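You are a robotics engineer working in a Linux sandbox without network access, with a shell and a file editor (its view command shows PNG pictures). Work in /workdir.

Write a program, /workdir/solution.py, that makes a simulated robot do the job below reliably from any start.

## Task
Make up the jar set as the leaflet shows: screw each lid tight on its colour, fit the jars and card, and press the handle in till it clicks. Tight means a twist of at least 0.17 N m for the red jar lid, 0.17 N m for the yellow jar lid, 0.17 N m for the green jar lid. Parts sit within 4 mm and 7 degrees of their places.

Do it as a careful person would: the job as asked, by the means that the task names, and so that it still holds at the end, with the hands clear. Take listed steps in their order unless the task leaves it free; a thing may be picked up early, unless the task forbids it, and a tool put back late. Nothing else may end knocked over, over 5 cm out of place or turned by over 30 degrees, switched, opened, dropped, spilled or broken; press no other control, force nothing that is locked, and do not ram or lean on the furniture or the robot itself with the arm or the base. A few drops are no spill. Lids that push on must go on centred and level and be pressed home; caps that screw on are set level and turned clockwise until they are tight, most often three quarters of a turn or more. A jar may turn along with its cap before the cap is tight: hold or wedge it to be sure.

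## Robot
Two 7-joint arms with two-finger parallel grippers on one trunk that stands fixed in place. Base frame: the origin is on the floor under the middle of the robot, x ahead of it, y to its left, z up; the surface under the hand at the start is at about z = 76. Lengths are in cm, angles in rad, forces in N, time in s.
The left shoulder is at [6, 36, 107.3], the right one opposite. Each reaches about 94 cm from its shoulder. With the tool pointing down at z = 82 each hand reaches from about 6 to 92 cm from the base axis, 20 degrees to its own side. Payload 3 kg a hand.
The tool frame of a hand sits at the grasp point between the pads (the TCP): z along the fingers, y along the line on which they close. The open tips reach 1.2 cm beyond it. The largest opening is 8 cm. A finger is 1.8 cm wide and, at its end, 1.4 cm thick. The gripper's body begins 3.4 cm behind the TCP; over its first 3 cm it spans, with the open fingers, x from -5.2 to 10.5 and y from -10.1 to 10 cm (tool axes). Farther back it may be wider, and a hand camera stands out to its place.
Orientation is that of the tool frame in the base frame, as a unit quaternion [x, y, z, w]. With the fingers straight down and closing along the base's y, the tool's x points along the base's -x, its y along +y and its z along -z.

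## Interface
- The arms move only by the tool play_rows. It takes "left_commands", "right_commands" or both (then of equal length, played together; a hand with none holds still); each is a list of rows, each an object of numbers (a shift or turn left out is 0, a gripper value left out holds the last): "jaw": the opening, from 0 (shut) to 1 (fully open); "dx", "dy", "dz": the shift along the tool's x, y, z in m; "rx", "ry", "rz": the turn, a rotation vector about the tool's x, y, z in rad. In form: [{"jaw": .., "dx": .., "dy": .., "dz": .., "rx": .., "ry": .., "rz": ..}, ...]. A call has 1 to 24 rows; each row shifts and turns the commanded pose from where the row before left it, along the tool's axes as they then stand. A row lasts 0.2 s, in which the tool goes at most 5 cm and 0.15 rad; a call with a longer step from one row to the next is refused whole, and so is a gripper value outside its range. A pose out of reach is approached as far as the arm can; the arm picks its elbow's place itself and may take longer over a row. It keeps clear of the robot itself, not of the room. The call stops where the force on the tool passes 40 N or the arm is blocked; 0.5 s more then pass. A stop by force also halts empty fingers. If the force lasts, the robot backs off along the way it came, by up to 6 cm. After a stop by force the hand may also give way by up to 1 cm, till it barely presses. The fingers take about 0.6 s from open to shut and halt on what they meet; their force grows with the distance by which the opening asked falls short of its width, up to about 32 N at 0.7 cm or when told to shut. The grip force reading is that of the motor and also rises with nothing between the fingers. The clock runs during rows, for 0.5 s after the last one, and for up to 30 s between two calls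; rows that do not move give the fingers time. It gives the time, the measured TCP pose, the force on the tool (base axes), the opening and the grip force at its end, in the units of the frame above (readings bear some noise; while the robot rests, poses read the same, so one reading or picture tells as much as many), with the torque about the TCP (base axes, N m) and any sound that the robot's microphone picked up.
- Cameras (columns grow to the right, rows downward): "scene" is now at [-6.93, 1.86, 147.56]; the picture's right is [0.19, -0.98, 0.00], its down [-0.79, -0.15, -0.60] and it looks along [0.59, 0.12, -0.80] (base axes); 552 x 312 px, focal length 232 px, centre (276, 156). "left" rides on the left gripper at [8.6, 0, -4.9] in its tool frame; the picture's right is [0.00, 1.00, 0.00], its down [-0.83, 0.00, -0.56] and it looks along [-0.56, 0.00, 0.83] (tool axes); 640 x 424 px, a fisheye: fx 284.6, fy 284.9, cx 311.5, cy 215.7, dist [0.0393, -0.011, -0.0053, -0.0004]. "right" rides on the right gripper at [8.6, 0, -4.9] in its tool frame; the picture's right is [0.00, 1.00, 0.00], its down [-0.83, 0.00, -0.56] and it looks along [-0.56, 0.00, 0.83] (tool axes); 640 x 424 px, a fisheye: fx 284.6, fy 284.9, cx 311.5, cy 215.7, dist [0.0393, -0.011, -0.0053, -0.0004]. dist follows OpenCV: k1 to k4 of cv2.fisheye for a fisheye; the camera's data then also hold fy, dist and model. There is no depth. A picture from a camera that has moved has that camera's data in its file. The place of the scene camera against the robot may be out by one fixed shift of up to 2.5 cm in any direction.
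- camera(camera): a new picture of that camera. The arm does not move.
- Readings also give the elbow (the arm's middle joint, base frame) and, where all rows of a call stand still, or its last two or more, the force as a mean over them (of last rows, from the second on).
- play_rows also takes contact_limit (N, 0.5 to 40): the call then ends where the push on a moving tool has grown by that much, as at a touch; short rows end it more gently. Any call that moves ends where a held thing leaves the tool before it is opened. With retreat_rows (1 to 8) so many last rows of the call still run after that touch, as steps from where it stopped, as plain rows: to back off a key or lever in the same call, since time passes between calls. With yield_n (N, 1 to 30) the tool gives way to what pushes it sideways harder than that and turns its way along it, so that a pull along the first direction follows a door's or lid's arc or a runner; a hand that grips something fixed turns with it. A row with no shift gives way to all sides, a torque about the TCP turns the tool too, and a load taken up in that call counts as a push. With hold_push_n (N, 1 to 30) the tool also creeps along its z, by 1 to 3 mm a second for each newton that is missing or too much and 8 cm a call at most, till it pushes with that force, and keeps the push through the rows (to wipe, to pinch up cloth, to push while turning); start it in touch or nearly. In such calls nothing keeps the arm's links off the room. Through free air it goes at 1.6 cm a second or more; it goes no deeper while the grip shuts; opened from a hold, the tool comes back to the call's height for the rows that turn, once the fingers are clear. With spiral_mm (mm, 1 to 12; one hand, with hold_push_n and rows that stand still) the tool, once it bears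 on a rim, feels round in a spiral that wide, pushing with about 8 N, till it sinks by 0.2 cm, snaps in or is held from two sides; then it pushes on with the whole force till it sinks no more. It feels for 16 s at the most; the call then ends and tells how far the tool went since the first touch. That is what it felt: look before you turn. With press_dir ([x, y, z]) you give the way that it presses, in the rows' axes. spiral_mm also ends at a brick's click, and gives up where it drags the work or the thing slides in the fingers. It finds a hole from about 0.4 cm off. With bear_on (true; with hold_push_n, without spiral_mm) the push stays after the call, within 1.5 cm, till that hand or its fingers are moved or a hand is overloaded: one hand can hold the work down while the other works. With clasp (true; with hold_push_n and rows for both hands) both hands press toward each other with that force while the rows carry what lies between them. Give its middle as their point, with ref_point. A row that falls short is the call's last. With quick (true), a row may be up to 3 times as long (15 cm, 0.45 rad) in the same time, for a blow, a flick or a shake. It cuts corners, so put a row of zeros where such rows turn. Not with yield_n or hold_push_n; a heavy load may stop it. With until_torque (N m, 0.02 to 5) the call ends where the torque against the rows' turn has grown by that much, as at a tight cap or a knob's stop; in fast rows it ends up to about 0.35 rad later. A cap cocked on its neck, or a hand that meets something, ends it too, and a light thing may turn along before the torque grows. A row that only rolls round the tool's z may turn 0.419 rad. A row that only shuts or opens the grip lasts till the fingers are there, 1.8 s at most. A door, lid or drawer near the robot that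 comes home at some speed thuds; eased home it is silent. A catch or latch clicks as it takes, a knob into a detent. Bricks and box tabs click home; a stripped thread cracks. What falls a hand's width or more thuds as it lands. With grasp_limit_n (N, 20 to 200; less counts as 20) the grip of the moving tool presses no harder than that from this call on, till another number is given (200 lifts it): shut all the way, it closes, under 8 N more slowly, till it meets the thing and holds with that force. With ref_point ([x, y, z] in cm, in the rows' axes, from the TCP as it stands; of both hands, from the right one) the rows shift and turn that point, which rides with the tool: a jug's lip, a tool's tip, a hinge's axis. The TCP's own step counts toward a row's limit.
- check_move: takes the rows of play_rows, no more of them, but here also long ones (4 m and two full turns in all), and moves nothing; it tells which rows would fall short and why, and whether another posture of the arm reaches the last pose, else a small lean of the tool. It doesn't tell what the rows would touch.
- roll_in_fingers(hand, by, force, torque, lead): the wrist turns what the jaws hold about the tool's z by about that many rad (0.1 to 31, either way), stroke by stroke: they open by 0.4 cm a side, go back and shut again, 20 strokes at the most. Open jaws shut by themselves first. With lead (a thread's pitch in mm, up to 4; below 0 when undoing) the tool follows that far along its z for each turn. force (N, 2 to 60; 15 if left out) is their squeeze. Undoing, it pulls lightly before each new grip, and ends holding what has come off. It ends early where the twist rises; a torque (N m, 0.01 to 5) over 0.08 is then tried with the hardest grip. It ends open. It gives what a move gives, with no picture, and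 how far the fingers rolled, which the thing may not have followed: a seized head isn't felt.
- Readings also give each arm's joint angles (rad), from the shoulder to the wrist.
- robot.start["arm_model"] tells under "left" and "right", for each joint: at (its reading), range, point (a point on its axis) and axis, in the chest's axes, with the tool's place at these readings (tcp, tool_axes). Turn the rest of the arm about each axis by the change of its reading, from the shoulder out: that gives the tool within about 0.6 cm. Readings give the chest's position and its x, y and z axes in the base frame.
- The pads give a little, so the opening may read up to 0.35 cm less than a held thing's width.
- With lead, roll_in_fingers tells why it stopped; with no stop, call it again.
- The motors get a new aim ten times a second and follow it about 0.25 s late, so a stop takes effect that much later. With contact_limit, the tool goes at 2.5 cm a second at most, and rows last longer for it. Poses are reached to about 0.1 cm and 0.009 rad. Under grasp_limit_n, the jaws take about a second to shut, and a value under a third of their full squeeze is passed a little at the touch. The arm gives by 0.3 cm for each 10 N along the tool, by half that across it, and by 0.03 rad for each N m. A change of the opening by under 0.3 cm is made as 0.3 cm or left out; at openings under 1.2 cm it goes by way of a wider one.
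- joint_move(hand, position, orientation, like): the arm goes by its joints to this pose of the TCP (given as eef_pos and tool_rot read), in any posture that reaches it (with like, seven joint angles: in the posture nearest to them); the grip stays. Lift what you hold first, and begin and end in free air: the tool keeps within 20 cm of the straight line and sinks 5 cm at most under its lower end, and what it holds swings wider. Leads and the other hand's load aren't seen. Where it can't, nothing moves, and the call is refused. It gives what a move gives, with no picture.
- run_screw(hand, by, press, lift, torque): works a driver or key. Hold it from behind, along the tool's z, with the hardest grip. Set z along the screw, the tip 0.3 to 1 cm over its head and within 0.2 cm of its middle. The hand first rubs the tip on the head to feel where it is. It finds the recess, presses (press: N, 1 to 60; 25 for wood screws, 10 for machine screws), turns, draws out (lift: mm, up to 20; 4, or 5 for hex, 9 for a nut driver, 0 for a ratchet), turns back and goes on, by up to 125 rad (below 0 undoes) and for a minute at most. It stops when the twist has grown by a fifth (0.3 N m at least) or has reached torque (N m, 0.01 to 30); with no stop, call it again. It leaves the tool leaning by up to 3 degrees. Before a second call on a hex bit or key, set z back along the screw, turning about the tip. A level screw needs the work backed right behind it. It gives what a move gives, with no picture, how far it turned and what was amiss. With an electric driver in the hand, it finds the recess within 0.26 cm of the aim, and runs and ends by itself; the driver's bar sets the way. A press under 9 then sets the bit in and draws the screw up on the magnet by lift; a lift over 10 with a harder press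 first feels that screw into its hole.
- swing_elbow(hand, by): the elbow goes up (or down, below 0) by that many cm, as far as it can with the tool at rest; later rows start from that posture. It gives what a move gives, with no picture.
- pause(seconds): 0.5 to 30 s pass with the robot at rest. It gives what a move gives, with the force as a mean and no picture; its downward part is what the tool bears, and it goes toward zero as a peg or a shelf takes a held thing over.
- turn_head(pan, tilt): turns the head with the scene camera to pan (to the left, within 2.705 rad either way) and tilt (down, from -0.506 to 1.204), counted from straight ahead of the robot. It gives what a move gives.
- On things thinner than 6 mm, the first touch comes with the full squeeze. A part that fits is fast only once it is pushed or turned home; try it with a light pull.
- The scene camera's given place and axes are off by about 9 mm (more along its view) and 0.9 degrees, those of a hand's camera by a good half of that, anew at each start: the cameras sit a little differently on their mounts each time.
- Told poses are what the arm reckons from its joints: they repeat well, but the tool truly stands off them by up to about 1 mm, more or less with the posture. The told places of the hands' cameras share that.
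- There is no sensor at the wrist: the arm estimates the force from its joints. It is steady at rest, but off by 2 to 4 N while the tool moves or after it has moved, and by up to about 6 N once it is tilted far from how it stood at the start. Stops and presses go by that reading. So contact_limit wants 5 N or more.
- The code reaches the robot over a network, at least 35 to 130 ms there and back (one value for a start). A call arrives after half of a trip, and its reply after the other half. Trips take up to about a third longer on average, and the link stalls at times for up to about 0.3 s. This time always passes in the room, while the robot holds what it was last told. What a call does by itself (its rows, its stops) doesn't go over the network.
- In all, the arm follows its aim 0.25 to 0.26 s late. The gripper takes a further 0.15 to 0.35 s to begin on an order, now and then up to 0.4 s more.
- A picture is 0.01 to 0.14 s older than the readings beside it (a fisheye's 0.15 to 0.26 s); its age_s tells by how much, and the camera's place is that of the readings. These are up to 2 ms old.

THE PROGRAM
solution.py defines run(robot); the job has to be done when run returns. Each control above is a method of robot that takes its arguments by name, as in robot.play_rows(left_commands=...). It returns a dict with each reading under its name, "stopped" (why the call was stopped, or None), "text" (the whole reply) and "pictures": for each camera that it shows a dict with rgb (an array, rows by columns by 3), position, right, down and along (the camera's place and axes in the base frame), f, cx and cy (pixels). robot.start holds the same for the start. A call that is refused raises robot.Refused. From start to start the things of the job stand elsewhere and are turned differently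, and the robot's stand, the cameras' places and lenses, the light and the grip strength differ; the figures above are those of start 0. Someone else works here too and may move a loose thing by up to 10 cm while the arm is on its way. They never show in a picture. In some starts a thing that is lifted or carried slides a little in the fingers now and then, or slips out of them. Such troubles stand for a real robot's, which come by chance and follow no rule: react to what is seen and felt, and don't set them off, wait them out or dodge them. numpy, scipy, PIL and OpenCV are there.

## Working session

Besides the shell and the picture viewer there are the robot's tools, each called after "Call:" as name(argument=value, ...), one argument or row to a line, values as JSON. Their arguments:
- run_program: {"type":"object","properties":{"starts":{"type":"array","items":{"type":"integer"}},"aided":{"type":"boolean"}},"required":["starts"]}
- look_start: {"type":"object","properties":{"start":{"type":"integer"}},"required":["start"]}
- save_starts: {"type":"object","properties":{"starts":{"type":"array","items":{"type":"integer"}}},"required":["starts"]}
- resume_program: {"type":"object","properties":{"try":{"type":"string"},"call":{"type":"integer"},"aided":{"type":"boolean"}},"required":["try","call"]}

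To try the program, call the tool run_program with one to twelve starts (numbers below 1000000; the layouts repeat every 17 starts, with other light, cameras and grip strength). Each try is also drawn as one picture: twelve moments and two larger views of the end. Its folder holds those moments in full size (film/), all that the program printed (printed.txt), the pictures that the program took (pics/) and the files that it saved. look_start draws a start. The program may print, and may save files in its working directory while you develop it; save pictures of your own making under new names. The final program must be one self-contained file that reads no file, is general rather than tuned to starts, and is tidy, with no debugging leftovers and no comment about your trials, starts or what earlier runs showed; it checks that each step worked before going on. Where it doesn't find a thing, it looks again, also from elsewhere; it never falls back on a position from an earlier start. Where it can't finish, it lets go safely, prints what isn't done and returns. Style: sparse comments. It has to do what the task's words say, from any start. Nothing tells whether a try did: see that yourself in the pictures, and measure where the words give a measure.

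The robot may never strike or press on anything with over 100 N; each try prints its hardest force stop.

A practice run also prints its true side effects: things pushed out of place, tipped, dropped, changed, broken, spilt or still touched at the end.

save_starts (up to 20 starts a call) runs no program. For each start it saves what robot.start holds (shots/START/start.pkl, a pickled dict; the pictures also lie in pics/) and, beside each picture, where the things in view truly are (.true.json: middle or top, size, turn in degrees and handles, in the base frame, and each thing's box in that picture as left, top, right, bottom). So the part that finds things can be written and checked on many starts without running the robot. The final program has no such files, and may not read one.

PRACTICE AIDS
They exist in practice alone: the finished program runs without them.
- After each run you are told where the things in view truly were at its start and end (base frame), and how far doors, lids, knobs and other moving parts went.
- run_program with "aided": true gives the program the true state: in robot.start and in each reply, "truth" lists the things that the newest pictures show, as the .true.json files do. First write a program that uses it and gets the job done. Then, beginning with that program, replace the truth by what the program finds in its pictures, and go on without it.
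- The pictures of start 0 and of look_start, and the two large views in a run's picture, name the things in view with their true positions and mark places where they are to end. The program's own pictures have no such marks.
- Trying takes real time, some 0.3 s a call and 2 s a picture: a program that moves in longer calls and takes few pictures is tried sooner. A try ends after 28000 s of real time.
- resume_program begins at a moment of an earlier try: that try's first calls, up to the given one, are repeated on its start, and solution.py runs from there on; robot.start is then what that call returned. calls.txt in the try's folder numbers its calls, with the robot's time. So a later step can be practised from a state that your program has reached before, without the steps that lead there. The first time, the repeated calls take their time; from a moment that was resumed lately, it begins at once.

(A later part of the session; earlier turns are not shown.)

```bash
cd /workdir && cat src/f_cell.py
```

```text
# ---------------------------------------------------------------- the work cell

SURVEY = {'left': ((-4, 12, 102, 75), (-6, 20, 104, 0), (-4, 32, 101, -85), (-3, 24, 97, -160)),
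          'right': ((-4, -4, 102, -60), (-6, -10, 104, 0), (-4, -20, 101, 90), (-3, -10, 97, 165))}
SURVEY_SHIFTS = ((0, 0), (4, 7), (2, -7))
HOPS = ((0, 0), (0, 0.15), (0, -0.15), (0.2, 0), (-0.2, 0), (0.18, 0.18), (-0.18, -0.18), (0.18, -0.18), (-0.18, 0.18))


class Cell:
    """What is known of the table, and the looking and moving that every step needs.

    where holds the pose of each thing that has been found; riders, in the carrier's frame, those that are fitted.
    """

    def __init__(self, robot):
        self.link = Link(robot)
        self.arms = [Arm(self.link, name) for name in ('left', 'right')]
        self.board = rough_board([View(picture, camera_pose(picture)) for picture in robot.start['pictures'].values()])
        self.where, self.riders, self.calibrated = {}, {}, False
        self.survey_shifts = itertools.cycle(SURVEY_SHIFTS)

    def things(self, *but):
        but = (*but, *self.riders) if 'carrier' in but else but
        return sum((PARTS[name].shape.bulk.at(pose) for name, pose in self.where.items() if name not in but), Solid())

    def obstacles(self, *but):
        return self.things(*but) + BACKDROP.at(self.board)

    def shape(self, name):
        if name == 'carrier' and self.riders:
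            return CARRIER.bearing([(PARTS[rider].shape, inside) for rider, inside in self.riders.items()])
        return PARTS[name].shape

    def note(self, name, pose):
        self.where[name] = pose
        if name in self.riders:
            self.riders[name] = inv(self.where['carrier']) @ pose
        elif name == 'carrier':
            self.where.update({rider: pose @ inside for rider, inside in self.riders.items()})

    def seat(self, name):
        return self.where['carrier'] @ PARTS[name].seat

    def in_seat(self, name, rise=0.3, play=0.35, lean=7):
        off = inv(self.seat(name)) @ self.where[name]
        held = any(arm.load == name for arm in self.arms)
        return not held and np.abs(off[:2, 3]).max() < play and -0.3 < off[2, 3] < rise and tilt_of(off) < lean

    def on_board(self, poses, points, margin=0.0):
        return (np.abs(moved(inv(self.board) @ poses, points)[..., :2]) < BOARD_HALF - margin).all((-1, -2))

    # ------------------------------------------------------------ moving

    def other(self, arm):
        return self.arms[arm is self.arms[0]]

    def move(self, arm, *goals, **options):
        stopped = arm.go(*goals, **options)
        if arm.load:
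            self.note(arm.load, arm.pose @ arm.held)
            if arm.width < 0.4 * arm.grip.width or 'left the tool' in (stopped or ''):
                lost, arm.load = arm.load, None
                raise Trouble('it slipped from the fingers', lost)
        return stopped

    def route(self, arm, start, goal):
        """The way over everything from one pose to another."""
        if apart(start, goal) < 1.5 and np.linalg.norm(rotvec(inv(start) @ goal)) < 0.1:
            return [goal]
        body = hand(OPEN) + (PARTS[arm.load].shape.bulk.at(arm.held) if arm.load else Solid())
        others = self.obstacles(arm.load) + CLUTTER.at(self.board)
        for height in np.arange(min(start[2, 3], goal[2, 3], 107), 108):
            ends = [shift(z=max(height - pose[2, 3], 0)) @ pose for pose in (start, goal)]
            if body.gap(ends + arm.line(*ends, 2.5, 0.2), others).min() > 1.5:
                break
        return [*ends, goal]

    def travel(self, arm, goal, opening=None):
        self.park(self.other(arm))
        for _ in range(2):
            stopped = self.move(arm, *self.route(arm, arm.aim, goal), opening=opening)
            arm.rest()
            if stopped:
                raise Trouble(f'the {arm.name} arm was stopped on its way')
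            if apart(arm.pose, goal) < 0.5 and np.linalg.norm(rotvec(inv(arm.pose) @ goal)) < 0.04:
                return
        raise Trouble(f'the {arm.name} arm does not get there')

    def park(self, arm):
        if not arm.parked:
            self.move(arm, *self.route(arm, arm.aim, arm.home))
            arm.rest()
        if arm.wound:
            arm.unwind()
        if not arm.parked:
            raise Trouble(f'the {arm.name} arm does not get out of the way')

    # ------------------------------------------------------------ looking

    def look_from(self, arm, pose):
        self.travel(arm, arm.within_reach(pose))
        return arm.look(self.board)

    def look_round(self, arm, point, headings, height):
        """Pictures of a point from the given headings, past the load if there is one."""
        poses = [arm.within_reach(flat(*point[:2], height, heading) @ shift(-4, 9 if arm.load else 0) @ DOWN)
                 for heading in headings]
        poses.sort(key=lambda pose: abs(arm.twist(pose) - arm.twist(arm.aim)))
        return [self.look_from(arm, pose) for pose in poses]

    def survey(self):
        """Look over the whole board, from other places each time, and find what is missing."""
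        middle = self.board[:2, 3] + next(self.survey_shifts)
        groups = [[self.look_from(arm, flat(*middle + (x, y), z, yaw) @ DOWN) for x, y, z, yaw in SURVEY[arm.name]]
                  for arm in self.arms]
        views = sum(groups, [])
        if not self.calibrated:
            for group in groups:
                seat_by_pads(group)
            self.board = fit(BOARD, rough_board(views), views, reach=1.2, turn=2).pose
            self.calibrate(groups)
            self.calibrated = all([self.find(name, views) for name in ('carrier', 'holder')])
            self.calibrate(groups)
            self.where.clear()
        for name in PARTS:
            if name not in self.where:
                self.find(name, views)
        check(self, 'found', *self.where)  #D
        return views

    def calibrate(self, groups):
        views = sum(groups, [])
        level = [(PARTS[name].shape, pose) for name, pose in self.where.items() if tilt_of(pose) < 1]
        for arm, seat in zip(self.arms, calibrate(groups, [(BOARD, self.board), *level])):
            arm.seat = seat
        self.board = fit(BOARD, self.board, views, reach=0.4, turn=1).pose
        for view in views:
            view.balance(self.board)

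    def match(self, name, views, start, free=PLANAR, wide=True):
        """Fit a thing right at a pose or, where that does clearly better, a little off it."""
        shape, others = self.shape(name), self.things(name)
        seen, starts = fit(shape, start, views, free, 0.12, 0.6, others), [start] * wide
        if wide and name == 'carrier':
            step, _ = climb(lambda steps: likeness(shape, about(start, shape.middle, steps), views),
                            (0.7, 0.7, 0, 0, 0, 0.12))
            starts.append(about(start, shape.middle, step))
        seen = max([seen] + [fit(shape, pose, views, free, 0.6, 6, others) for pose in starts],
                   key=lambda other: other.count * 1.1 + 1 if other is seen else other.count)
        seen.looks = likeness(shape, seen.pose[None], views, others)[0]
        check(self, 'confirm', name, seen=seen, start=start)  #D
        return seen

    def seat_matches(self, name, views):
        """Fits for a part in its seat, or not quite down in it."""
        if PARTS[name].seat is None or 'carrier' not in self.where:
            return []
        offs = [np.eye(4)] + [shift(z=0.6) @ spin('y', angle) for angle in ((0, -12, 12) if name == 'card' else (0,))]
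        return [self.match(name, views, self.seat(name) @ off, LEANING) for off in offs]

    def stand_matches(self, name, views):
        """The fit for a part in its stand, with its front to the robot."""
        if STANDS.get(name) not in self.where:
            return []
        poses = self.where[STANDS[name]] @ shift(z=GROOVE_FLOOR) @ attitudes(360, 180)
        return [self.match(name, views, poses[poses[:, 0, 1].argmax()])]

    def loose_matches(self, name, views, near):
        spots = moved(self.board, grid(np.arange(-22, 16), np.arange(-44, 55), (0,)))
        spots[:, 2] = ground(self.board, spots)
        if near is not None:
            spots = spots[np.linalg.norm(spots[:, :2] - near[:2, 3], axis=1) < (30 if name == 'handle' else 20)]
        if name == 'card':
            spots = spots[self.on_board(np.eye(4), spots[:, None], -2)]
        if name in WOODEN:
            wood = self.things(name, *(other for other in PARTS if other not in WOODEN))
            spots = spots[~Solid(wood.frames, wood.halves + (1, 1, 5)).holds(spots)]
        shape = self.shape(name)
        guesses = [resting_poses(shape, views, spots, rests) for rests in PARTS[name].rests]
        if name == 'handle':
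            guesses.append(handle_poses(views, spots, self.obstacles(name)))
        return [seen for poses in guesses if (seen := find(shape, views, poses, self.things(name)))]

    def accept(self, name, views, likely, others=()):
        """Note the best of the fits, favouring the likely ones; tells whether any is sure."""
        seen = max((seen for seen in (*likely, *others) if seen.sure()), default=None,
                   key=lambda seen: seen.merit() * (1.2 if seen in likely else 1))
        if seen:
            self.note(name, seen.pose @ FLIP if self.misread(name, seen.pose, views) else seen.pose)
        return bool(seen)

    def find(self, name, views, near=None):
        """Look for a thing anywhere in the views, or near a pose."""
        if name in STANDS and near is not None:
            self.find(STANDS[name], views, near)
        return self.accept(name, views, self.stand_matches(name, views),
                           self.seat_matches(name, views) + self.loose_matches(name, views, near))

    def misread(self, name, pose, views):
        return name.endswith('jar') and tilt_of(pose) > 45 and wrong_way_up(pose, views)

    def confirm(self, name, views, free=PLANAR, wide=True):
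        """Refit a thing near its known place; tells whether it is there, or None if the views don't show."""
        seen = self.match(name, views, self.where[name], free, wide)
        if seen.sure() and not self.misread(name, seen.pose, views):
            self.note(name, seen.pose)
            return True
        return None if seen.visible < max(12, len(self.shape(name).edges) / 16) else False

    def refit_riders(self, views):
        """See where the fitted parts stand within the play of their seats."""
        for name in self.riders:
            start = self.where[name].copy()
            start[:3, 3] = self.seat(name)[:3, 3]
            seen = fit(PARTS[name].shape, start, views, PLANAR, 0.14, 2.5, self.things(name))
            check(self, 'refit', name, seen=seen, start=self.where[name])  #D
            if seen.count >= 9 and seen.share > 0.45 and apart(seen.pose, start) < 0.3:
                self.note(name, seen.pose)

    def search(self, name):
        """Find a thing again that is not where it was; gives the pictures."""
        near = self.where.get(name)
        if near is not None:
            arm = min(self.arms, key=lambda arm: (not arm.load, np.linalg.norm(near[:3, 3] - arm.shoulder)))
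            height = 106 if 'handle' in (name, arm.load) else 99
            views = self.look_round(arm, near[:3, 3], arm.easy_heading(near) + np.array([-110, 0, 110]), height)
            if self.find(name, views, near):
                check(self, 'refound', name)  #D
                return views
            if arm.load:
                raise Trouble(f'the {name} is not in sight')
            del self.where[name]
        views = self.survey()
        if name not in self.where:
            raise Trouble(f'the {name} is not to be seen')
        return views

    def check_load(self, arm, view):
        """See how the load sits in the fingers; it may have slid down or tipped in them."""
        if arm.grip.free is None:
            return
        shape, before = PARTS[arm.load].shape, view.tool @ arm.held
        starts = np.array([shift(z=-drop) @ before for drop in np.arange(0, 3.8, 0.25)])
        fits = [fit(shape, start, [view], arm.grip.free, 0.5, 4, axes=view.tool)
                for start in (before, starts[likeness(shape, starts, [view]).argmax()])]
        seen = fits[fits[1].count > 1.1 * fits[0].count + 1]
        check(self, 'load', arm.load, seen=seen, start=before)  #D
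        if seen.count >= 8 and seen.share > 0.5:
            ways = moved(seen.pose, shape.edges[:, 0]) - moved(before, shape.edges[:, 0])
            drop = ways.mean(0) * (0, 0, 1)
            if np.abs(ways - drop).max() > 0.2:
                arm.held = inv(view.tool) @ seen.pose
            elif abs(drop[2]) > 0.15:
                arm.held = inv(view.tool) @ shift(*drop) @ before
            self.note(arm.load, arm.pose @ arm.held)

    # ------------------------------------------------------------ taking and putting

    def cramp(self, poses, opening, others):
        """How tight the room is for a hand at the poses; infinite where it doesn't fit."""
        body, each = hand(opening), poses.reshape(-1, 4, 4)
        gap = body.gap(each, others)
        fits = (gap > 0.15) & (body.gap(each, FLOORS.at(self.board)) > 0.15) & (tilt_of(each @ DOWN) < 62)
        return np.where(fits, 5 * ramp(-gap, -2, 0) ** 2, np.inf).reshape(poses.shape[:-2])

    def easiest(self, paths, opening, others, extra=0.0):
        """Of several paths for a tool, the one that comes easiest to either arm: its cost, the arm and its number."""
        room = self.cramp(paths, opening, others)
        costs = np.array([(arm.strain(paths) + room).max(1) + extra + 0.3 * arm.parked for arm in self.arms])
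        index, number = np.unravel_index(costs.argmin(), costs.shape)
        return costs.min(), self.arms[index], number

    def ways(self, name, courses, but=(), grips=None):
        """The ways to take a thing and put it through one of the courses of poses, best first.

        Their costs count from the easiest way of taking it at all.
        """
        part, found, least = PARTS[name], [], np.inf
        starts = self.where[name] @ part.turns
        around, ahead = self.obstacles(name), self.obstacles(name, *but)
        for grip in grips or part.grips:
            takes = (starts @ grip.pose)[:, None] @ np.array([np.eye(4), shift(z=-part.standoff)])
            puts = courses @ grip.pose
            rooms = self.cramp(takes, grip.opening, around).max(1), self.cramp(puts, grip.width + 0.8, ahead).max(1)
            for arm in self.arms:
                taking = rooms[0] + arm.strain(takes).max(1) + grip.cost
                least = min(least, taking.min())
                cost = taking[:, None] + rooms[1] + arm.strain(puts).max(1) + 0.3 * arm.parked
                cost += np.abs(arm.twist(takes[:, :1]) - arm.twist(puts[:, 0])) / 200
                found += [(cost[i, j], arm, grip, starts[i], j) for i, j in np.argwhere(np.isfinite(cost))]
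        return sorted(((cost - least, *way) for cost, *way in found), key=lambda way: way[0])

    def take(self, name, courses, but=(), grips=None):
        """Pick up a thing so that it can go through one of the courses; gives the arm and the course's number."""
        ways = self.ways(name, courses, but, grips)
        for cost, arm, grip, start, number in ways[:4] + [way for way in ways[4:] if way[1] is not ways[0][1]][:3]:
            above = start @ grip.pose @ shift(z=-PARTS[name].standoff)
            self.park(self.other(arm))
            if arm.wound:
                self.park(arm)
            if arm.can_pass([above, start @ grip.pose, above, *courses[number] @ grip.pose]):
                break
            print('   cannot pass', arm.name, cost)  #D
        else:
            raise Trouble(f'no way to take the {name} to its place')
        print('   way', name, arm.name, '%.1f' % cost, 'grip', list(grips or PARTS[name].grips).index(grip), 'twist %.0f %.0f' % (arm.twist(above), arm.twist(courses[number][0] @ grip.pose)))  #D
        self.where[name], views = start, []
        if name in STANDS and tilt_of(start) < 45:
            sides = yaw_of(start) + np.array([-90, 90])
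            side = sides[np.abs(wrap(sides - arm.easy_heading(start))).argmin()]
            views = self.look_round(arm, moved(flat(*start[:3, 3], side), (-5, 0, 0)), [side], max(above[2, 3] + 4, 92))
        self.grasp(arm, name, grip, views)
        return arm, number

    def grasp(self, arm, name, grip, views=()):
        """Come down on a thing, checking that it is still there, and shut the fingers on it."""
        back = shift(z=-PARTS[name].standoff)
        self.travel(arm, self.where[name] @ grip.pose @ back, grip.opening)
        if not self.confirm(name, [*views, arm.look(self.board)]):
            raise Trouble(f'the {name} is not where it was seen', name)
        tool = self.where[name] @ grip.pose
        self.move(arm, tool @ back, tool @ shift(z=-4), step=2)
        if self.move(arm, tool, step=1, contact_limit=9):
            raise Trouble('the fingers met something', name)
        self.shut(arm, name, grip.width)
        arm.load, arm.grip = name, grip
        arm.held = shift(*(inv(arm.pose) @ tool)[:3, 3] * (1, 0, 1)) @ inv(grip.pose)

    def shut(self, arm, name, width):
        arm.jaws(0)
        if not 0.5 * width < arm.width or abs(arm.width - width) > 0.4:
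            raise Trouble(f'the fingers closed to {arm.width} cm', name)

    def release(self, arm, gap, rise):
        arm.load = None
        arm.jaws(arm.width + gap)
        self.move(arm, arm.aim @ shift(z=-rise), step=1.5)
        arm.rest()

    def lower(self, arm, place, beyond=0.8, limit=7):
        """Bring the load down to its place; gives the height above it at which it was stopped."""
        self.move(arm, place @ shift(z=-beyond) @ inv(arm.held), step=0.2, contact_limit=limit)
        return (inv(place) @ arm.pose @ arm.held)[2, 3]

    def feel_in(self, arm, place, lift, slack, hops=HOPS):
        """Lower the load into an opening, trying a little to the side each time it lands on the rim."""
        for hop in hops:
            self.move(arm, place @ shift(*hop, lift) @ inv(arm.held), step=1)
            arm.rest()
            short = self.lower(arm, place @ shift(*hop))
            print('   short %.2f' % short, hop, self.link.heard)  #D
            if short > slack and arm.grip.free:
                self.check_load(arm, arm.look(self.board))
                short = (inv(place) @ self.where[arm.load])[2, 3]
            if -0.6 < short < slack:
                return True
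            self.move(arm, shift(*max(lift - short, 0.5) * place[:3, 2]) @ arm.aim, step=1)
            if short < 0:
                break
        return False

    def free_places(self, name, attitude=np.eye(4)):
        """Poses on the board with room round them, near the thing and well in from the edges."""
        spots = moved(self.board, grid(np.arange(-10, 8.1, 3), np.arange(-24, 33, 3), (0,)))
        places = np.concatenate([shift(*spot) @ attitudes(360, 30, attitude) for spot in spots])
        shape = PARTS[name].shape
        places = places[self.on_board(places, shape.edges[:, 0], 1)]
        room = shape.bulk.gap(places, self.obstacles(name))
        if room.max() < 1.5:
            raise Trouble(f'there is no free place for the {name}')
        cost = apart(places, self.where[name]) + 10 * np.maximum(5 - room, 0)
        cost += 2 * np.maximum(np.abs(places[:, 0, 3] - self.board[0, 3]) - 4, 0)
        return places[room >= 1.5][np.argsort(cost[room >= 1.5])[:120]]

    def set_down(self, arm, place, stand=None):
        name = arm.load
        self.travel(arm, shift(z=2.5) @ place @ inv(arm.held))
        view = arm.look(self.board)
        self.check_load(arm, view)
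        if stand:
            inside = inv(self.where[stand]) @ place
            self.confirm(stand, [view])
            place = self.where[stand] @ inside
        if not (stand and self.feel_in(arm, place, 2.5, 0.8)):
            self.move(arm, shift(z=2.5) @ place @ inv(arm.held), step=1)
            arm.rest()
            self.move(arm, shift(z=-4.5) @ arm.aim, step=0.2, contact_limit=7)
        self.release(arm, 1.2, 5)
        self.where[name] = place

    def stow(self, arm):
        """Put the load down safely: in its stand, or on a free place of the board."""
        name = arm.load
        stand = STANDS[name] if STANDS.get(name) in self.where and arm.grip not in POST_GRIPS else None
        places = self.where[stand] @ shift(z=GROOVE_FLOOR) @ attitudes(360, 180) if stand else self.free_places(name)
        tools = places @ inv(arm.held)
        cost = arm.strain(tools) + self.cramp(tools, arm.grip.width + 1.2, self.obstacles(name))
        self.set_down(arm, places[(cost + apart(tools, arm.pose) / 10).argmin()], stand)

    def touch_down(self, arm, path, opening):
        """Set the fingertips down at the first pose of the path; gives the path at the height that they found."""
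        self.travel(arm, shift(z=1.5) @ path[0], opening)
        if not self.move(arm, shift(z=-0.8) @ path[0], step=0.1, contact_limit=6):
            raise Trouble('the fingers came down on nothing', 'card')
        return shift(z=arm.pose[2, 3] - path[0][2, 3]) @ path

    def rub(self, arm, path, opening):
        """Press the fingertips on something at the first pose of the path, and draw it along the rest."""
        path = shift(z=-0.2 - opening / 20) @ self.touch_down(arm, path, opening)
        self.move(arm, path[0], step=0.12)
        print('   pressing', arm.push)  #D
        self.move(arm, *path[1:], step=0.4, turn=0.06)
        print('   rubbed', arm.pose[:3, 3] - path[-1][:3, 3], arm.push)  #D
        self.move(arm, arm.aim @ shift(z=-5), step=1)
        arm.rest()
```

```bash
cd /workdir && cat src/a_geom.py src/d_arm.py src/e_parts.py
```

```text
"""Make up the jar set: jars into the carrier, lids screwed on, card fitted, handle pressed home.

Lengths are in cm and poses are 4 x 4 matrices in the base frame.
"""
import copy
import itertools
import math

import cv2
import numpy as np
from scipy.spatial.transform import Rotation

TABLE = 76.0
BOARD_TOP = TABLE + 0.9
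BOARD_HALF = np.array([14.5, 37.0])
COLOURS = ('red', 'yellow', 'green')


class Trouble(Exception):
    """A step did not work out; lost names a thing that is not where it was taken to be."""

    def __init__(self, sign, lost=None):
        super().__init__(sign)
        self.lost = lost


# ---------------------------------------------------------------- poses

def shift(x=0.0, y=0.0, z=0.0):
    pose = np.eye(4)
    pose[:3, 3] = x, y, z
    return pose


def motion(v):
    """Poses from rows of (shift, rotation vector)."""
    v = np.asarray(v, float)
    pose = np.zeros(v.shape[:-1] + (4, 4))
    pose[..., :3, :3] = Rotation.from_rotvec(v[..., 3:].reshape(-1, 3)).as_matrix().reshape(v.shape[:-1] + (3, 3))
    pose[..., :3, 3] = v[..., :3]
    pose[..., 3, 3] = 1
    return pose


def spin(axis, degrees):
    v = np.zeros(6)
    v[3 + 'xyz'.index(axis)] = math.radians(degrees)
    return motion(v)


def rotvec(pose):
    return Rotation.from_matrix(pose[..., :3, :3]).as_rotvec()


def inv(pose):
    return np.linalg.inv(pose)


def turned(pose, vectors):
    return np.asarray(vectors, float) @ np.swapaxes(pose[..., :3, :3], -1, -2)


def moved(pose, points):
    return turned(pose, points) + (pose[..., None, :3, 3] if pose.ndim > 2 else pose[:3, 3])


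def yaw_of(pose):
    return np.degrees(np.arctan2(pose[..., 1, 0] - pose[..., 0, 1], pose[..., 0, 0] + pose[..., 1, 1]))


def tilt_of(pose):
    return np.degrees(np.arccos(np.clip(pose[..., 2, 2], -1, 1)))


def wrap(degrees, period=360.0):
    return (degrees + period / 2) % period - period / 2


def flat(x, y, z, yaw=0.0):
    return shift(x, y, z) @ spin('z', yaw)


def apart(a, b):
    return np.linalg.norm(a[..., :3, 3] - b[..., :3, 3], axis=-1)


DOWN = spin('y', 180)


# ---------------------------------------------------------------- arms

OPEN = 8.0


class Link:
    """The robot, its latest readings and the sounds that it has reported."""

    def __init__(self, robot):
        self.robot, self.reading, self.heard = robot, robot.start, ''

    def call(self, control, **arguments):
        try:
            reply = getattr(self.robot, control)(**arguments)
        except self.robot.Refused as refusal:
            raise Trouble(f'{control} was refused: {refusal}') from None
        if 'left_eef_pos' in reply:
            self.reading = reply
        self.heard += ''.join(line for line in reply['text'].splitlines() if line.startswith('heard'))
        return reply


def rows_through(start, poses):
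    steps = inv(np.array([start, *poses[:-1]])) @ np.array(poses)
    return [dict(zip(('dx', 'dy', 'dz', 'rx', 'ry', 'rz'), map(float, (*step[:3, 3] / 100, *rotvec(step))))) for step in steps]


class Arm:
    """An arm with its gripper and camera. Its aim is the pose that the rows so far have asked for."""

    def __init__(self, link, name):
        self.link, self.name = link, name
        self.side = 1 if name == 'left' else -1
        self.shoulder = np.add(link.reading['chest position'], (6, 36 * self.side, 0))
        self.home = flat(36, 46 * self.side, 108) @ DOWN
        self.aim, self.plain = self.pose, self.joints
        self.mount, self.seat = inv(self.pose) @ camera_pose(link.reading['pictures'][name]), np.eye(4)
        self.load, self.held, self.grip = None, None, None
        self.twists = [0.25] * 3

    @property
    def pose(self):
        pose = shift(*self.link.reading[f'{self.name}_eef_pos'])
        pose[:3, :3] = Rotation.from_quat(self.link.reading[f'{self.name}_tool_rot']).as_matrix()
        return pose

    @property
    def width(self):
        return self.link.reading[f'{self.name}_grip_width']

    @property
    def joints(self):
        return list(self.link.reading[f'{self.name}_joint angles'])

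    @property
    def parked(self):
        return apart(self.pose, self.home) < 2

    @property
    def wound(self):
        """Whether the arm has drifted into a twisted posture."""
        return abs(self.joints[2]) > 1.5 or abs(self.joints[4]) > 1.7 or self.joints[5] < 0

    @property
    def torque(self):
        """The twist against a clockwise turn, in N m."""
        return self.link.reading[f'{self.name}_ft_torque'][2]

    @property
    def push(self):
        return self.link.reading[f'{self.name}_contact_force'][2]

    def easy_heading(self, poses):
        """The heading of the hand with the wrist in the middle of its range."""
        way = poses[..., :2, 3] - 21 * poses[..., :2, 2] - self.shoulder[:2]
        return np.degrees(np.arctan2(way[..., 1], way[..., 0])) - 45 * self.side

    def twist(self, poses):
        return wrap(yaw_of(poses @ DOWN) - self.easy_heading(poses))

    def strain(self, poses):
        """How awkward the poses are for this arm; infinite where it can't take them."""
        way = poses[..., :3, 3] - 21 * poses[..., :3, 2] - self.shoulder
        axial = np.sum(way * poses[..., :3, 2], -1)
        radial = np.sqrt(np.maximum(np.sum(way ** 2, -1) - axial ** 2, 0))
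        spare, twist = 71.7 - np.hypot(axial, radial - 8.8), np.abs(self.twist(poses))
        out = np.linalg.norm(way[..., :2], axis=-1)
        span = np.hypot(out - 8.8, way[..., 2])
        forearm = np.arcsin(np.minimum((span ** 2 + 476) / (78.6 * span), 1)) + np.arctan2(way[..., 2], out - 8.8) - 0.21
        bend = forearm - np.arctan2(np.sum(way[..., :2] * poses[..., :2, 2], -1) / out, -poses[..., 2, 2])
        cost = 3 * ramp(-spare, -6, -1) ** 2 + 3 * ramp(twist, 110, 155) ** 2 + twist / 300 + ramp(-spare, -40, 0)
        cost += 8 * ramp(-bend, -0.35, 0.35) ** 1.5
        return np.where((spare > 0.7) & (twist < 160) & (span > 20) & (bend > -0.35), cost, np.inf)

    def within_reach(self, pose):
        way = pose[:2, 3] - self.shoulder[:2]
        return shift(*way * (np.clip(np.linalg.norm(way), 32, 75) / np.linalg.norm(way) - 1)) @ pose

    def line(self, start, end, step=3.5, turn=0.13):
        """Poses along a straight line, turning the way that the wrist can."""
        ends = np.array([start, end])
        headings = self.easy_heading(ends) + self.twist(ends)
        leans = [rotvec(spin('z', -heading) @ pose @ DOWN) for heading, pose in zip(headings, ends)]
        a, b = np.column_stack([ends[:, :3, 3], headings, leans])
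        angle = abs(math.radians(b[3] - a[3])) + np.linalg.norm(b[4:] - a[4:])
        count = math.ceil(max(apart(start, end) / step, angle / turn, 1))
        return [flat(*v[:4]) @ motion([0, 0, 0, *v[4:]]) @ DOWN for v in np.linspace(a, b, count + 1)[1:]]

    def path(self, goals, *pace):
        return [pose for a, b in zip([self.aim, *goals], goals) for pose in self.line(a, b, *pace)]

    def can_pass(self, goals):
        rows = rows_through(self.aim, self.path(goals, 100, 1.4))[:24]
        return 'every row is in reach' in self.link.call('check_move', **{f'{self.name}_commands': rows})

    def go(self, *goals, step=3.5, turn=0.13, opening=None, **options):
        """Move through the goals; gives the reason if the move was stopped."""
        poses = self.path(goals, step, turn)
        rows = rows_through(self.aim, poses)
        if opening is not None:
            rows[0]['jaw'] = opening / OPEN
        for first in range(0, len(rows), 24):
            stopped = self.link.call('play_rows', **{f'{self.name}_commands': rows[first:first + 24]}, **options)['stopped']
            if stopped:
                self.aim = self.pose
                return stopped
        self.aim = poses[-1]
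        return None

    def unwind(self):
        self.link.call('joint_move', hand=self.name, position=self.home[:3, 3].tolist(),
                       orientation=Rotation.from_matrix(self.home[:3, :3]).as_quat().tolist(), like=self.plain)
        self.rest()

    def jaws(self, opening):
        self.link.call('play_rows', **{f'{self.name}_commands': [{'jaw': min(opening / OPEN, 1.0)}]})

    def rest(self):
        """Let the arm come to rest in free air, and count further moves from where it truly is."""
        self.link.call('pause', seconds=0.5)
        self.aim = self.pose

    def look(self, board):
        picture = self.link.call('camera', camera=self.name)['pictures'][self.name]
        return View(picture, self.pose @ self.mount, self.seat, self.pose, self.width).balance(board)


# ---------------------------------------------------------------- parts

class Grip:
    """A way to hold a part: the tool's pose in the part's frame, and the opening before and while holding.

    free tells along and about which of the tool's axes the hand's camera can see the part shift.
    """

    def __init__(self, point, width, opening, heading=0, lean=0, cost=0.0, free=(0.3, 0, 1, 0, 0.5, 0)):
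        self.pose = flat(*point, heading) @ DOWN @ spin('y', lean)
        self.width, self.opening, self.free = width, opening, free
        self.cost = cost + abs(lean) / 10


class Part:
    """A thing on the table.

    rests are the groups of attitudes in which it may be found, turns those that leave it the same,
    and seat is its place in the carrier.
    """

    def __init__(self, shape, rests, turns=attitudes(1, 1), grips=(), seat=None, standoff=7.0):
        self.shape, self.rests, self.turns = shape, rests, turns
        self.grips, self.seat, self.standoff = grips, seat, standoff


LYING = shift(z=JAR_HALF) @ spin('x', 90) @ shift(z=-JAR_HEIGHT / 2)
JAR_RESTS = [np.concatenate([attitudes(90, 10), attitudes(360, 15, LYING)])]
JAR_RESTS += [np.concatenate([attitudes(360, 15, shift(z=z) @ spin('x', lean) @ shift(z=-JAR_HEIGHT / 2)) for lean in leans])
              for z, leans in ((3.7, (20, 70, 110)), (4.8, (20, 40, 60)), (5.8, (15, 75, 95)))]
FLIP = shift(z=LABEL_MIDDLE) @ spin('x', 180) @ shift(z=-LABEL_MIDDLE)
HANDLE_FLAT = shift(z=0.9) @ spin('x', -90) @ shift(z=-HANDLE_HEIGHT / 2)
FACE_UP = spin('x', -90) @ shift(z=-CARD_HEIGHT / 2)
CARD_RESTS = [attitudes(360, 15, shift(z=z) @ FACE_UP) for z in (0.1, 1.8)]
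CARD_RESTS += [np.concatenate([attitudes(360, 15, shift(z=z) @ spin('x', lean) @ turn @ FACE_UP) for turn in attitudes(360, 90)])
               for z, lean in ((0.1, 19), (1.2, 26), (2.0, 52), (2.5, 82))]

JAR_GRIPS = [Grip((0, 0, 5), 5.05, 7.4, lean=lean) for lean in (0, -15, 15, -30, 30, -45, 45, 55)]
NECK_GRIPS = [Grip((0, 0, 7.15), 4.3, 6.4, heading, lean, 4, (0.3, 0, 1, 0, 0.5, 1))
              for heading in range(0, 90, 15) for lean in (0, -15)]
CARD_GRIPS = [Grip((x, 0, 4.7), 0.2, 2.4, heading, lean, abs(x) / 2, None)
              for x in (0, -1.6, 1.6) for heading in (0, 180) for lean in (0, -12, 12, 24)]
BAR_GRIPS = [Grip((0, 0, 12.2), 1.75, 4.6, lean=lean, free=(0, 0, 1, 0, 0.5, 0)) for lean in (0, -10, 12)]
POST_GRIPS = [Grip((x, -0.85, z), 0.78, 3.2, 90 * side, -lean * side, -lean / 10, None)
              for x in (-11.05, 11.05) for z in (8.2, 5.5) for side in (-1, 1) for lean in (35, 47, 58, 75, 90, 110)]
POST_GRIPS = [grip for grip in POST_GRIPS if hand(grip.opening).gap(grip.pose, HANDLE.bulk) > 0.1]
WALL_GRIPS = [Grip((x, 0, 2.4), 1.05, 3.5, heading) for x in (-PITCH / 2, PITCH / 2) for heading in (-90, 90)]
LID_ON, LID_TIGHT, THREAD = 6.6, 6.05, 0.4

PARTS = {
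    'carrier': Part(CARRIER, [attitudes(360, 10)]),
    'holder': Part(HOLDER, [attitudes(180, 10)]),
    'block': Part(BLOCK, [attitudes(180, 15)]),
    'card': Part(CARD, CARD_RESTS, grips=CARD_GRIPS, seat=shift(0, SLOT_Y, FLOOR), standoff=6),
    'handle': Part(HANDLE, [], attitudes(360, 180), BAR_GRIPS, shift(z=FLOOR), 6),
}
for index, colour in enumerate(COLOURS):
    pocket = shift((index - 1) * PITCH, 0, FLOOR)
    PARTS[f'{colour} jar'] = Part(JARS[colour], JAR_RESTS, attitudes(360, 90), JAR_GRIPS + NECK_GRIPS, pocket)
    PARTS[f'{colour} lid'] = Part(LIDS[colour], [attitudes(1, 1)], attitudes(360, 15), [Grip((0, 0, 1.6), 4.95, 7.2)],
                                  pocket @ shift(z=LID_TIGHT), 8)
WOODEN = ('carrier', 'holder', 'block')
STANDS = {'card': 'block', 'handle': 'holder'}

# In the board's frame: what it rests on, the gifts and the leaflet behind it, and the space that loose things may fill.
FLOORS = BOARD.bulk + boxes((-30, 40, -60, 70, -5, -0.9))
BACKDROP = boxes((16.2, 37, 19, 41, -1, 12.8)) + boxes((0, 8, -31, 22, 0, 30)).at(shift(16.3, 0, -0.9) @ spin('y', 24))
CLUTTER = boxes((-25, 17, -50, 60, 0, JAR_HEIGHT))
```

Call:
run_program(
  starts=[206,212],
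  aided=true,
)

```text
start 206: the program ran to its end; ended at 681 s after 478 calls; force stops 0; side effects: none; picture: runs/033_start206/film.png
truly, at the start (base frame, cm): wooden jar carrier middle [68.7, 9.3, 78.4], turned -90.0 degrees; red sweet jar middle [66.9, 33.0, 80.5], turned -155.0 degrees; yellow sweet jar middle [52.9, 27.6, 80.5], turned -63.0 degrees; green sweet jar middle [76.5, 33.8, 80.5], turned -63.0 degrees; whale card middle [75.1, -11.8, 79.7], turned -90.0 degrees; red jar lid middle [57.1, 3.5, 77.7], turned -50.0 degrees; yellow jar lid middle [49.4, 2.7, 77.3], turned -6.0 degrees; green jar lid middle [50.3, -14.9, 77.5], turned -86.0 degrees; carrying handle middle [66.6, -23.2, 83.8], turned 0.0 degrees; handle holder middle [66.6, -23.2, 77.9], turned 0.0 degrees; beige work board middle [65.6, 9.3, 76.4], turned -90.0 degrees; slotted block middle [75.1, -11.8, 77.7], turned -90.0 degrees; gift with a red bow middle [91.0, 40.7, 85.9], turned -89.0 degrees; leaflet middle [91.8, 4.8, 89.3], turned -89.0 degrees; maroon gift middle [91.1, 40.9, 79.2], turned -91.0 degrees
truly, at the end (base frame, cm): wooden jar carrier middle [68.6, 9.0, 78.4], turned -94.0 degrees; red sweet jar middle [70.0, 15.5, 81.3], turned 174.0 degrees; yellow sweet jar middle [69.5, 9.0, 81.3], turned -95.0 degrees; green sweet jar middle [69.1, 2.4, 81.3], turned 174.0 degrees; whale card middle [64.9, 9.2, 80.0], turned -94.0 degrees; red jar lid middle [70.0, 15.5, 84.5], turned -161.0 degrees; yellow jar lid middle [69.5, 9.0, 84.5], turned -107.0 degrees; green jar lid middle [69.1, 2.4, 84.5], turned 169.0 degrees; carrying handle middle [69.5, 8.9, 84.1], turned 86.0 degrees
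[61] yellow jar: it slipped from the fingers

start 212: the program ran to its end; ended at 733 s after 518 calls; force stops 0; side effects: none; picture: runs/033_start212/film.png
truly, at the start (base frame, cm): wooden jar carrier middle [73.0, 4.7, 78.4], turned -90.0 degrees; red sweet jar middle [69.9, 37.7, 80.5], turned 18.0 degrees; yellow sweet jar middle [75.5, 25.5, 80.5], turned 175.0 degrees; green sweet jar middle [63.5, 16.7, 80.5], turned -85.0 degrees; whale card middle [79.4, -16.3, 79.7], turned -90.0 degrees; red jar lid middle [56.7, -19.9, 77.7], turned 1.0 degrees; yellow jar lid middle [56.3, 4.3, 77.7], turned 113.0 degrees; green jar lid middle [62.5, -7.5, 77.7], turned 91.0 degrees; carrying handle middle [70.9, -27.8, 83.8], turned 0.0 degrees; handle holder middle [70.9, -27.8, 77.9], turned 0.0 degrees; slotted block middle [79.4, -16.3, 77.7], turned -90.0 degrees; beige work board middle [69.9, 4.7, 76.4], turned -90.0 degrees
truly, at the end (base frame, cm): wooden jar carrier middle [84.3, -16.5, 79.8], turned -86.0 degrees; red sweet jar middle [86.5, -9.6, 81.5], turned 4.0 degrees; yellow sweet jar middle [86.9, -16.2, 81.5], turned 94.0 degrees; green sweet jar middle [87.3, -22.8, 81.5], turned -86.0 degrees; whale card middle [82.6, -16.5, 83.2], turned -86.0 degrees; red jar lid middle [88.4, -9.5, 84.0], turned -64.0 degrees; yellow jar lid middle [88.9, -16.1, 84.0], turned 48.0 degrees; green jar lid middle [89.3, -22.7, 84.0], turned 81.0 degrees; carrying handle middle [70.9, -28.8, 83.8], turned -4.0 degrees
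truly, parts that move: upper blank right front tab turns from 90 (shut) to 0 (open) degrees: -0 at the start, -0 to -0 on the way, -0 at the end
[83] green jar: it slipped from the fingers
[491] card: it does not go into its slot
[502] card: the card is not where it was seen
[516] card: there is no room to slide it
[516] card: there is no room to slide it
[516] card: there is no room to slide it
[516] card: there is no room to slide it
[516] card: there is no room to slide it
[516] card: there is no room to slide it
[516] card: there is no room to slide it
[516] card: there is no room to slide it
[516] card: there is no room to slide it
[516] card: there is no room to slide it
[516] Not done: the card and what follows it.
```

```bash
cd /workdir && python dev/brief.py 033_start212 2>&1 | tail -80; grep -n "" runs/033_start212/debug.txt | tail -70 | cut -c1-220
```

```text
== 033_start212
   [32] red jar L 1.4 g0 0.01
   [54] yellow jar L 1.5 g0 -0.01
   [76] green jar L 2.9 g0 !![83] green jar: it slipped from the fingers!! <refound green jar (-0.03 0.04 0.05 0.6 0.0)>
   [97] green jar L 2.5 g0 0.01
   [119] red lid L 1.6 g0 -0.06 tight@463 F12 max-early 0.22 [0.17 0.39 0.34 0.23 0.23 0.85 0.83]
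   [214] yellow lid L 1.2 g0 -0.03 tight@468 F10 max-early 0.36 [0.38 0.28 0.19 0.28 0.18 0.98 0.94]
   [313] green lid R 1.8 g0 0.16 tight@467 F12 max-early 0.10 [0.06 0.03 0.14 0.04 0.59 0.58 0.82]
   [411] card R 1.2 g12 1.31 1.03 1.74 1.69 1.05 2.85 2.88 2.90 2.89 2.77 2.79 2.67 2.78 2.68 !![491] card: it does not go into its slot!!
   [496] card R 1.2 g12 !![502] card: the card is not where it was seen!! <refound card (1.97 -2.18 -3.30 -58.1 48.0)> !![516] card: there is no room to slide it!! !![516] card: there is no room to slide it!! !![516] card: there is no room to slide it!! !![516] card: there is no room to slide it!! !![516] card: there is no room to slide it!! !![516] card: there is no room to slide it!! !![516] card: there is no room to slide it!! !![516] card: there is no room to slide it!! !![516] card: there is no room to slide it!! !![516] card: there is no room to slide it!! !![516] Not done: the card and what follows it.!!
255:[392]    screw 77 z 85.44 F 13 T 0.03 
256:[393]    screw 88 z 85.43 F 11 T 0.14 
257:[400]    screw 11 z 85.43 F 9 T 0.04 
258:[401]    screw 22 z 85.42 F 9 T 0.59 
259:[402]    screw 24 z 85.42 F 10 T 0.58 
260:[403]    screw 27 z 85.42 F 12 T 0.82 
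261:[410]    confirm carrier was (-1.07 0.02 -0.00 8.3 0.0) fit (0.08 -0.07 -0.00 -0.1 0.0) sh 0.72 n 97 lk 0.66
262:[410]    refit red jar was (0.01 -0.13 0.05 -0.2 0.0) fit (0.07 -0.13 0.05 -0.2 0.0) sh 0.00 n 0 lk 0.00
263:[410]    refit yellow jar was (0.01 -0.14 0.05 0.1 0.0) fit (0.05 -0.12 0.05 0.1 0.0) sh 0.00 n 0 lk 0.00
264:[410]    refit green jar was (0.06 -0.08 0.05 3.2 0.0) fit (0.03 -0.03 0.05 0.9 0.0) sh 0.93 n 14 lk 0.00
265:[410]    refit red lid was (0.08 -0.17 0.05 0.0 0.0) fit (0.07 -0.13 0.05 0.0 0.0) sh 0.00 n 0 lk 0.00
266:[410]    refit yellow lid was (0.12 -0.05 0.05 0.0 0.0) fit (0.10 -0.00 0.05 0.0 0.0) sh 0.77 n 17 lk 0.00
267:[410]    confirm green lid was (-0.09 -0.04 0.05 0.0 0.0) fit (0.06 0.03 0.08 0.0 0.0) sh 0.96 n 23 lk 0.82
268:[411]    way card right 1.2 grip 12 twist 29 -7
269:[417]    confirm card was (-0.02 -0.13 -0.00 0.4 0.0) fit (-0.03 -0.10 -0.00 0.2 0.0) sh 0.75 n 51 lk 0.73
270:[423]    confirm carrier was (0.08 -0.07 -0.00 -0.1 0.0) fit (0.11 -0.09 -0.00 -0.2 0.0) sh 0.74 n 126 lk 0.77
271:[423]    refit red jar was (0.05 -0.16 0.05 -0.3 0.0) fit (0.03 -0.09 0.05 -0.0 0.0) sh 0.93 n 14 lk 0.00
272:[423]    refit yellow jar was (0.03 -0.16 0.05 -0.0 0.0) fit (0.00 -0.08 0.05 0.4 0.0) sh 1.00 n 12 lk 0.00
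273:[423]    refit green jar was (0.04 -0.04 0.05 0.8 0.0) fit (-0.01 -0.05 0.05 0.5 0.0) sh 1.00 n 12 lk 0.00
274:[423]    refit red lid was (0.12 -0.20 0.05 0.0 0.0) fit (0.14 0.01 0.05 0.0 0.0) sh 0.92 n 22 lk 0.00
275:[423]    refit yellow lid was (0.13 -0.02 0.05 0.0 0.0) fit (0.10 -0.07 0.05 0.0 0.0) sh 1.00 n 24 lk 0.00
276:[423]    refit green lid was (0.07 0.01 0.08 0.0 0.0) fit (0.08 -0.08 0.05 0.0 0.0) sh 0.88 n 21 lk 0.00
277:[426]    confirm carrier was (0.11 -0.09 -0.00 -0.2 0.0) fit (0.11 -0.01 -0.00 0.1 0.0) sh 0.52 n 50 lk 0.52
278:[426]    confirm carrier was (0.11 -0.09 -0.00 -0.2 0.0) fit (0.11 -0.07 -0.00 -0.2 0.0) sh 0.73 n 178 lk 0.68
279:[429]    short 1.31 (0, 0) 
280:[433]    short 1.03 (0.27, 0) 
281:[437]    short 1.74 (-0.27, 0) 
282:[441]    short 1.69 (0, 0.15) 
283:[445]    short 1.05 (0, -0.15) 
284:[449]    confirm block was (-0.01 -0.14 -0.15 0.2 -4.0) fit (-0.00 0.04 -0.15 0.4 -4.0) sh 0.84 n 16 lk 0.65
285:[452]    short 2.85 (0, 0) 
286:[456]    short 2.88 (0, 0.15) 
287:[460]    short 2.90 (0, -0.15) 
288:[464]    short 2.89 (0.2, 0) 
289:[468]    short 2.77 (-0.2, 0) 
290:[472]    short 2.79 (0.18, 0.18) 
291:[476]    short 2.67 (-0.18, -0.18) 
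292:[480]    short 2.78 (0.18, -0.18) 
293:[484]    short 2.68 (-0.18, 0.18) 
294:[491] card: it does not go into its slot
295:[496]    way card right 1.2 grip 12 twist 29 -7
296:[502]    confirm card was (-3.10 0.24 -3.50 -3.6 -42.0) fit (-3.22 0.23 -3.50 -3.2 -42.0) sh 0.46 n 32 lk 0.00
297:[502] card: the card is not where it was seen
298:[516]    confirm card was (-4.31 -0.32 -3.28 -2.5 -33.5) fit (-4.58 -0.29 -3.28 -2.6 -33.5) sh 0.39 n 32 lk 0.08
299:[516]    confirm card was (-11.87 22.01 -3.20 -20.2 -42.0) fit (-11.87 22.01 -3.20 -20.2 -42.0) sh 0.00 n 0 lk 0.00
300:[516]    confirm card was (-11.87 22.01 -2.60 -20.2 -42.0) fit (-11.87 22.01 -2.60 -20.2 -42.0) sh 0.00 n 0 lk 0.07
301:[516]    confirm card was (-11.73 22.47 -2.65 -20.2 -30.0) fit (-11.73 22.47 -2.65 -20.2 -30.0) sh 0.07 n 1 lk 0.11
302:[516]    confirm card was (-12.00 21.55 -2.65 -20.2 -30.0) fit (-12.00 21.55 -2.65 -20.2 -30.0) sh 0.00 n 0 lk 0.07
303:[516]    refound card was (1.97 -2.18 -3.30 -58.1 48.0)
304:[516]    card at 27.30 35.9 False
305:[516] card: there is no room to slide it
306:[516]    card at 27.30 35.9 False
307:[516] card: there is no room to slide it
308:[516]    card at 27.30 35.9 False
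309:[516] card: there is no room to slide it
310:[516]    card at 27.30 35.9 False
311:[516] card: there is no room to slide it
312:[516]    card at 27.30 35.9 False
313:[516] card: there is no room to slide it
314:[516]    card at 27.30 35.9 False
315:[516] card: there is no room to slide it
316:[516]    card at 27.30 35.9 False
317:[516] card: there is no room to slide it
318:[516]    card at 27.30 35.9 False
319:[516] card: there is no room to slide it
320:[516]    card at 27.30 35.9 False
321:[516] card: there is no room to slide it
322:[516]    card at 27.30 35.9 False
323:[516] card: there is no room to slide it
324:[516] Not done: the card and what follows it.
```

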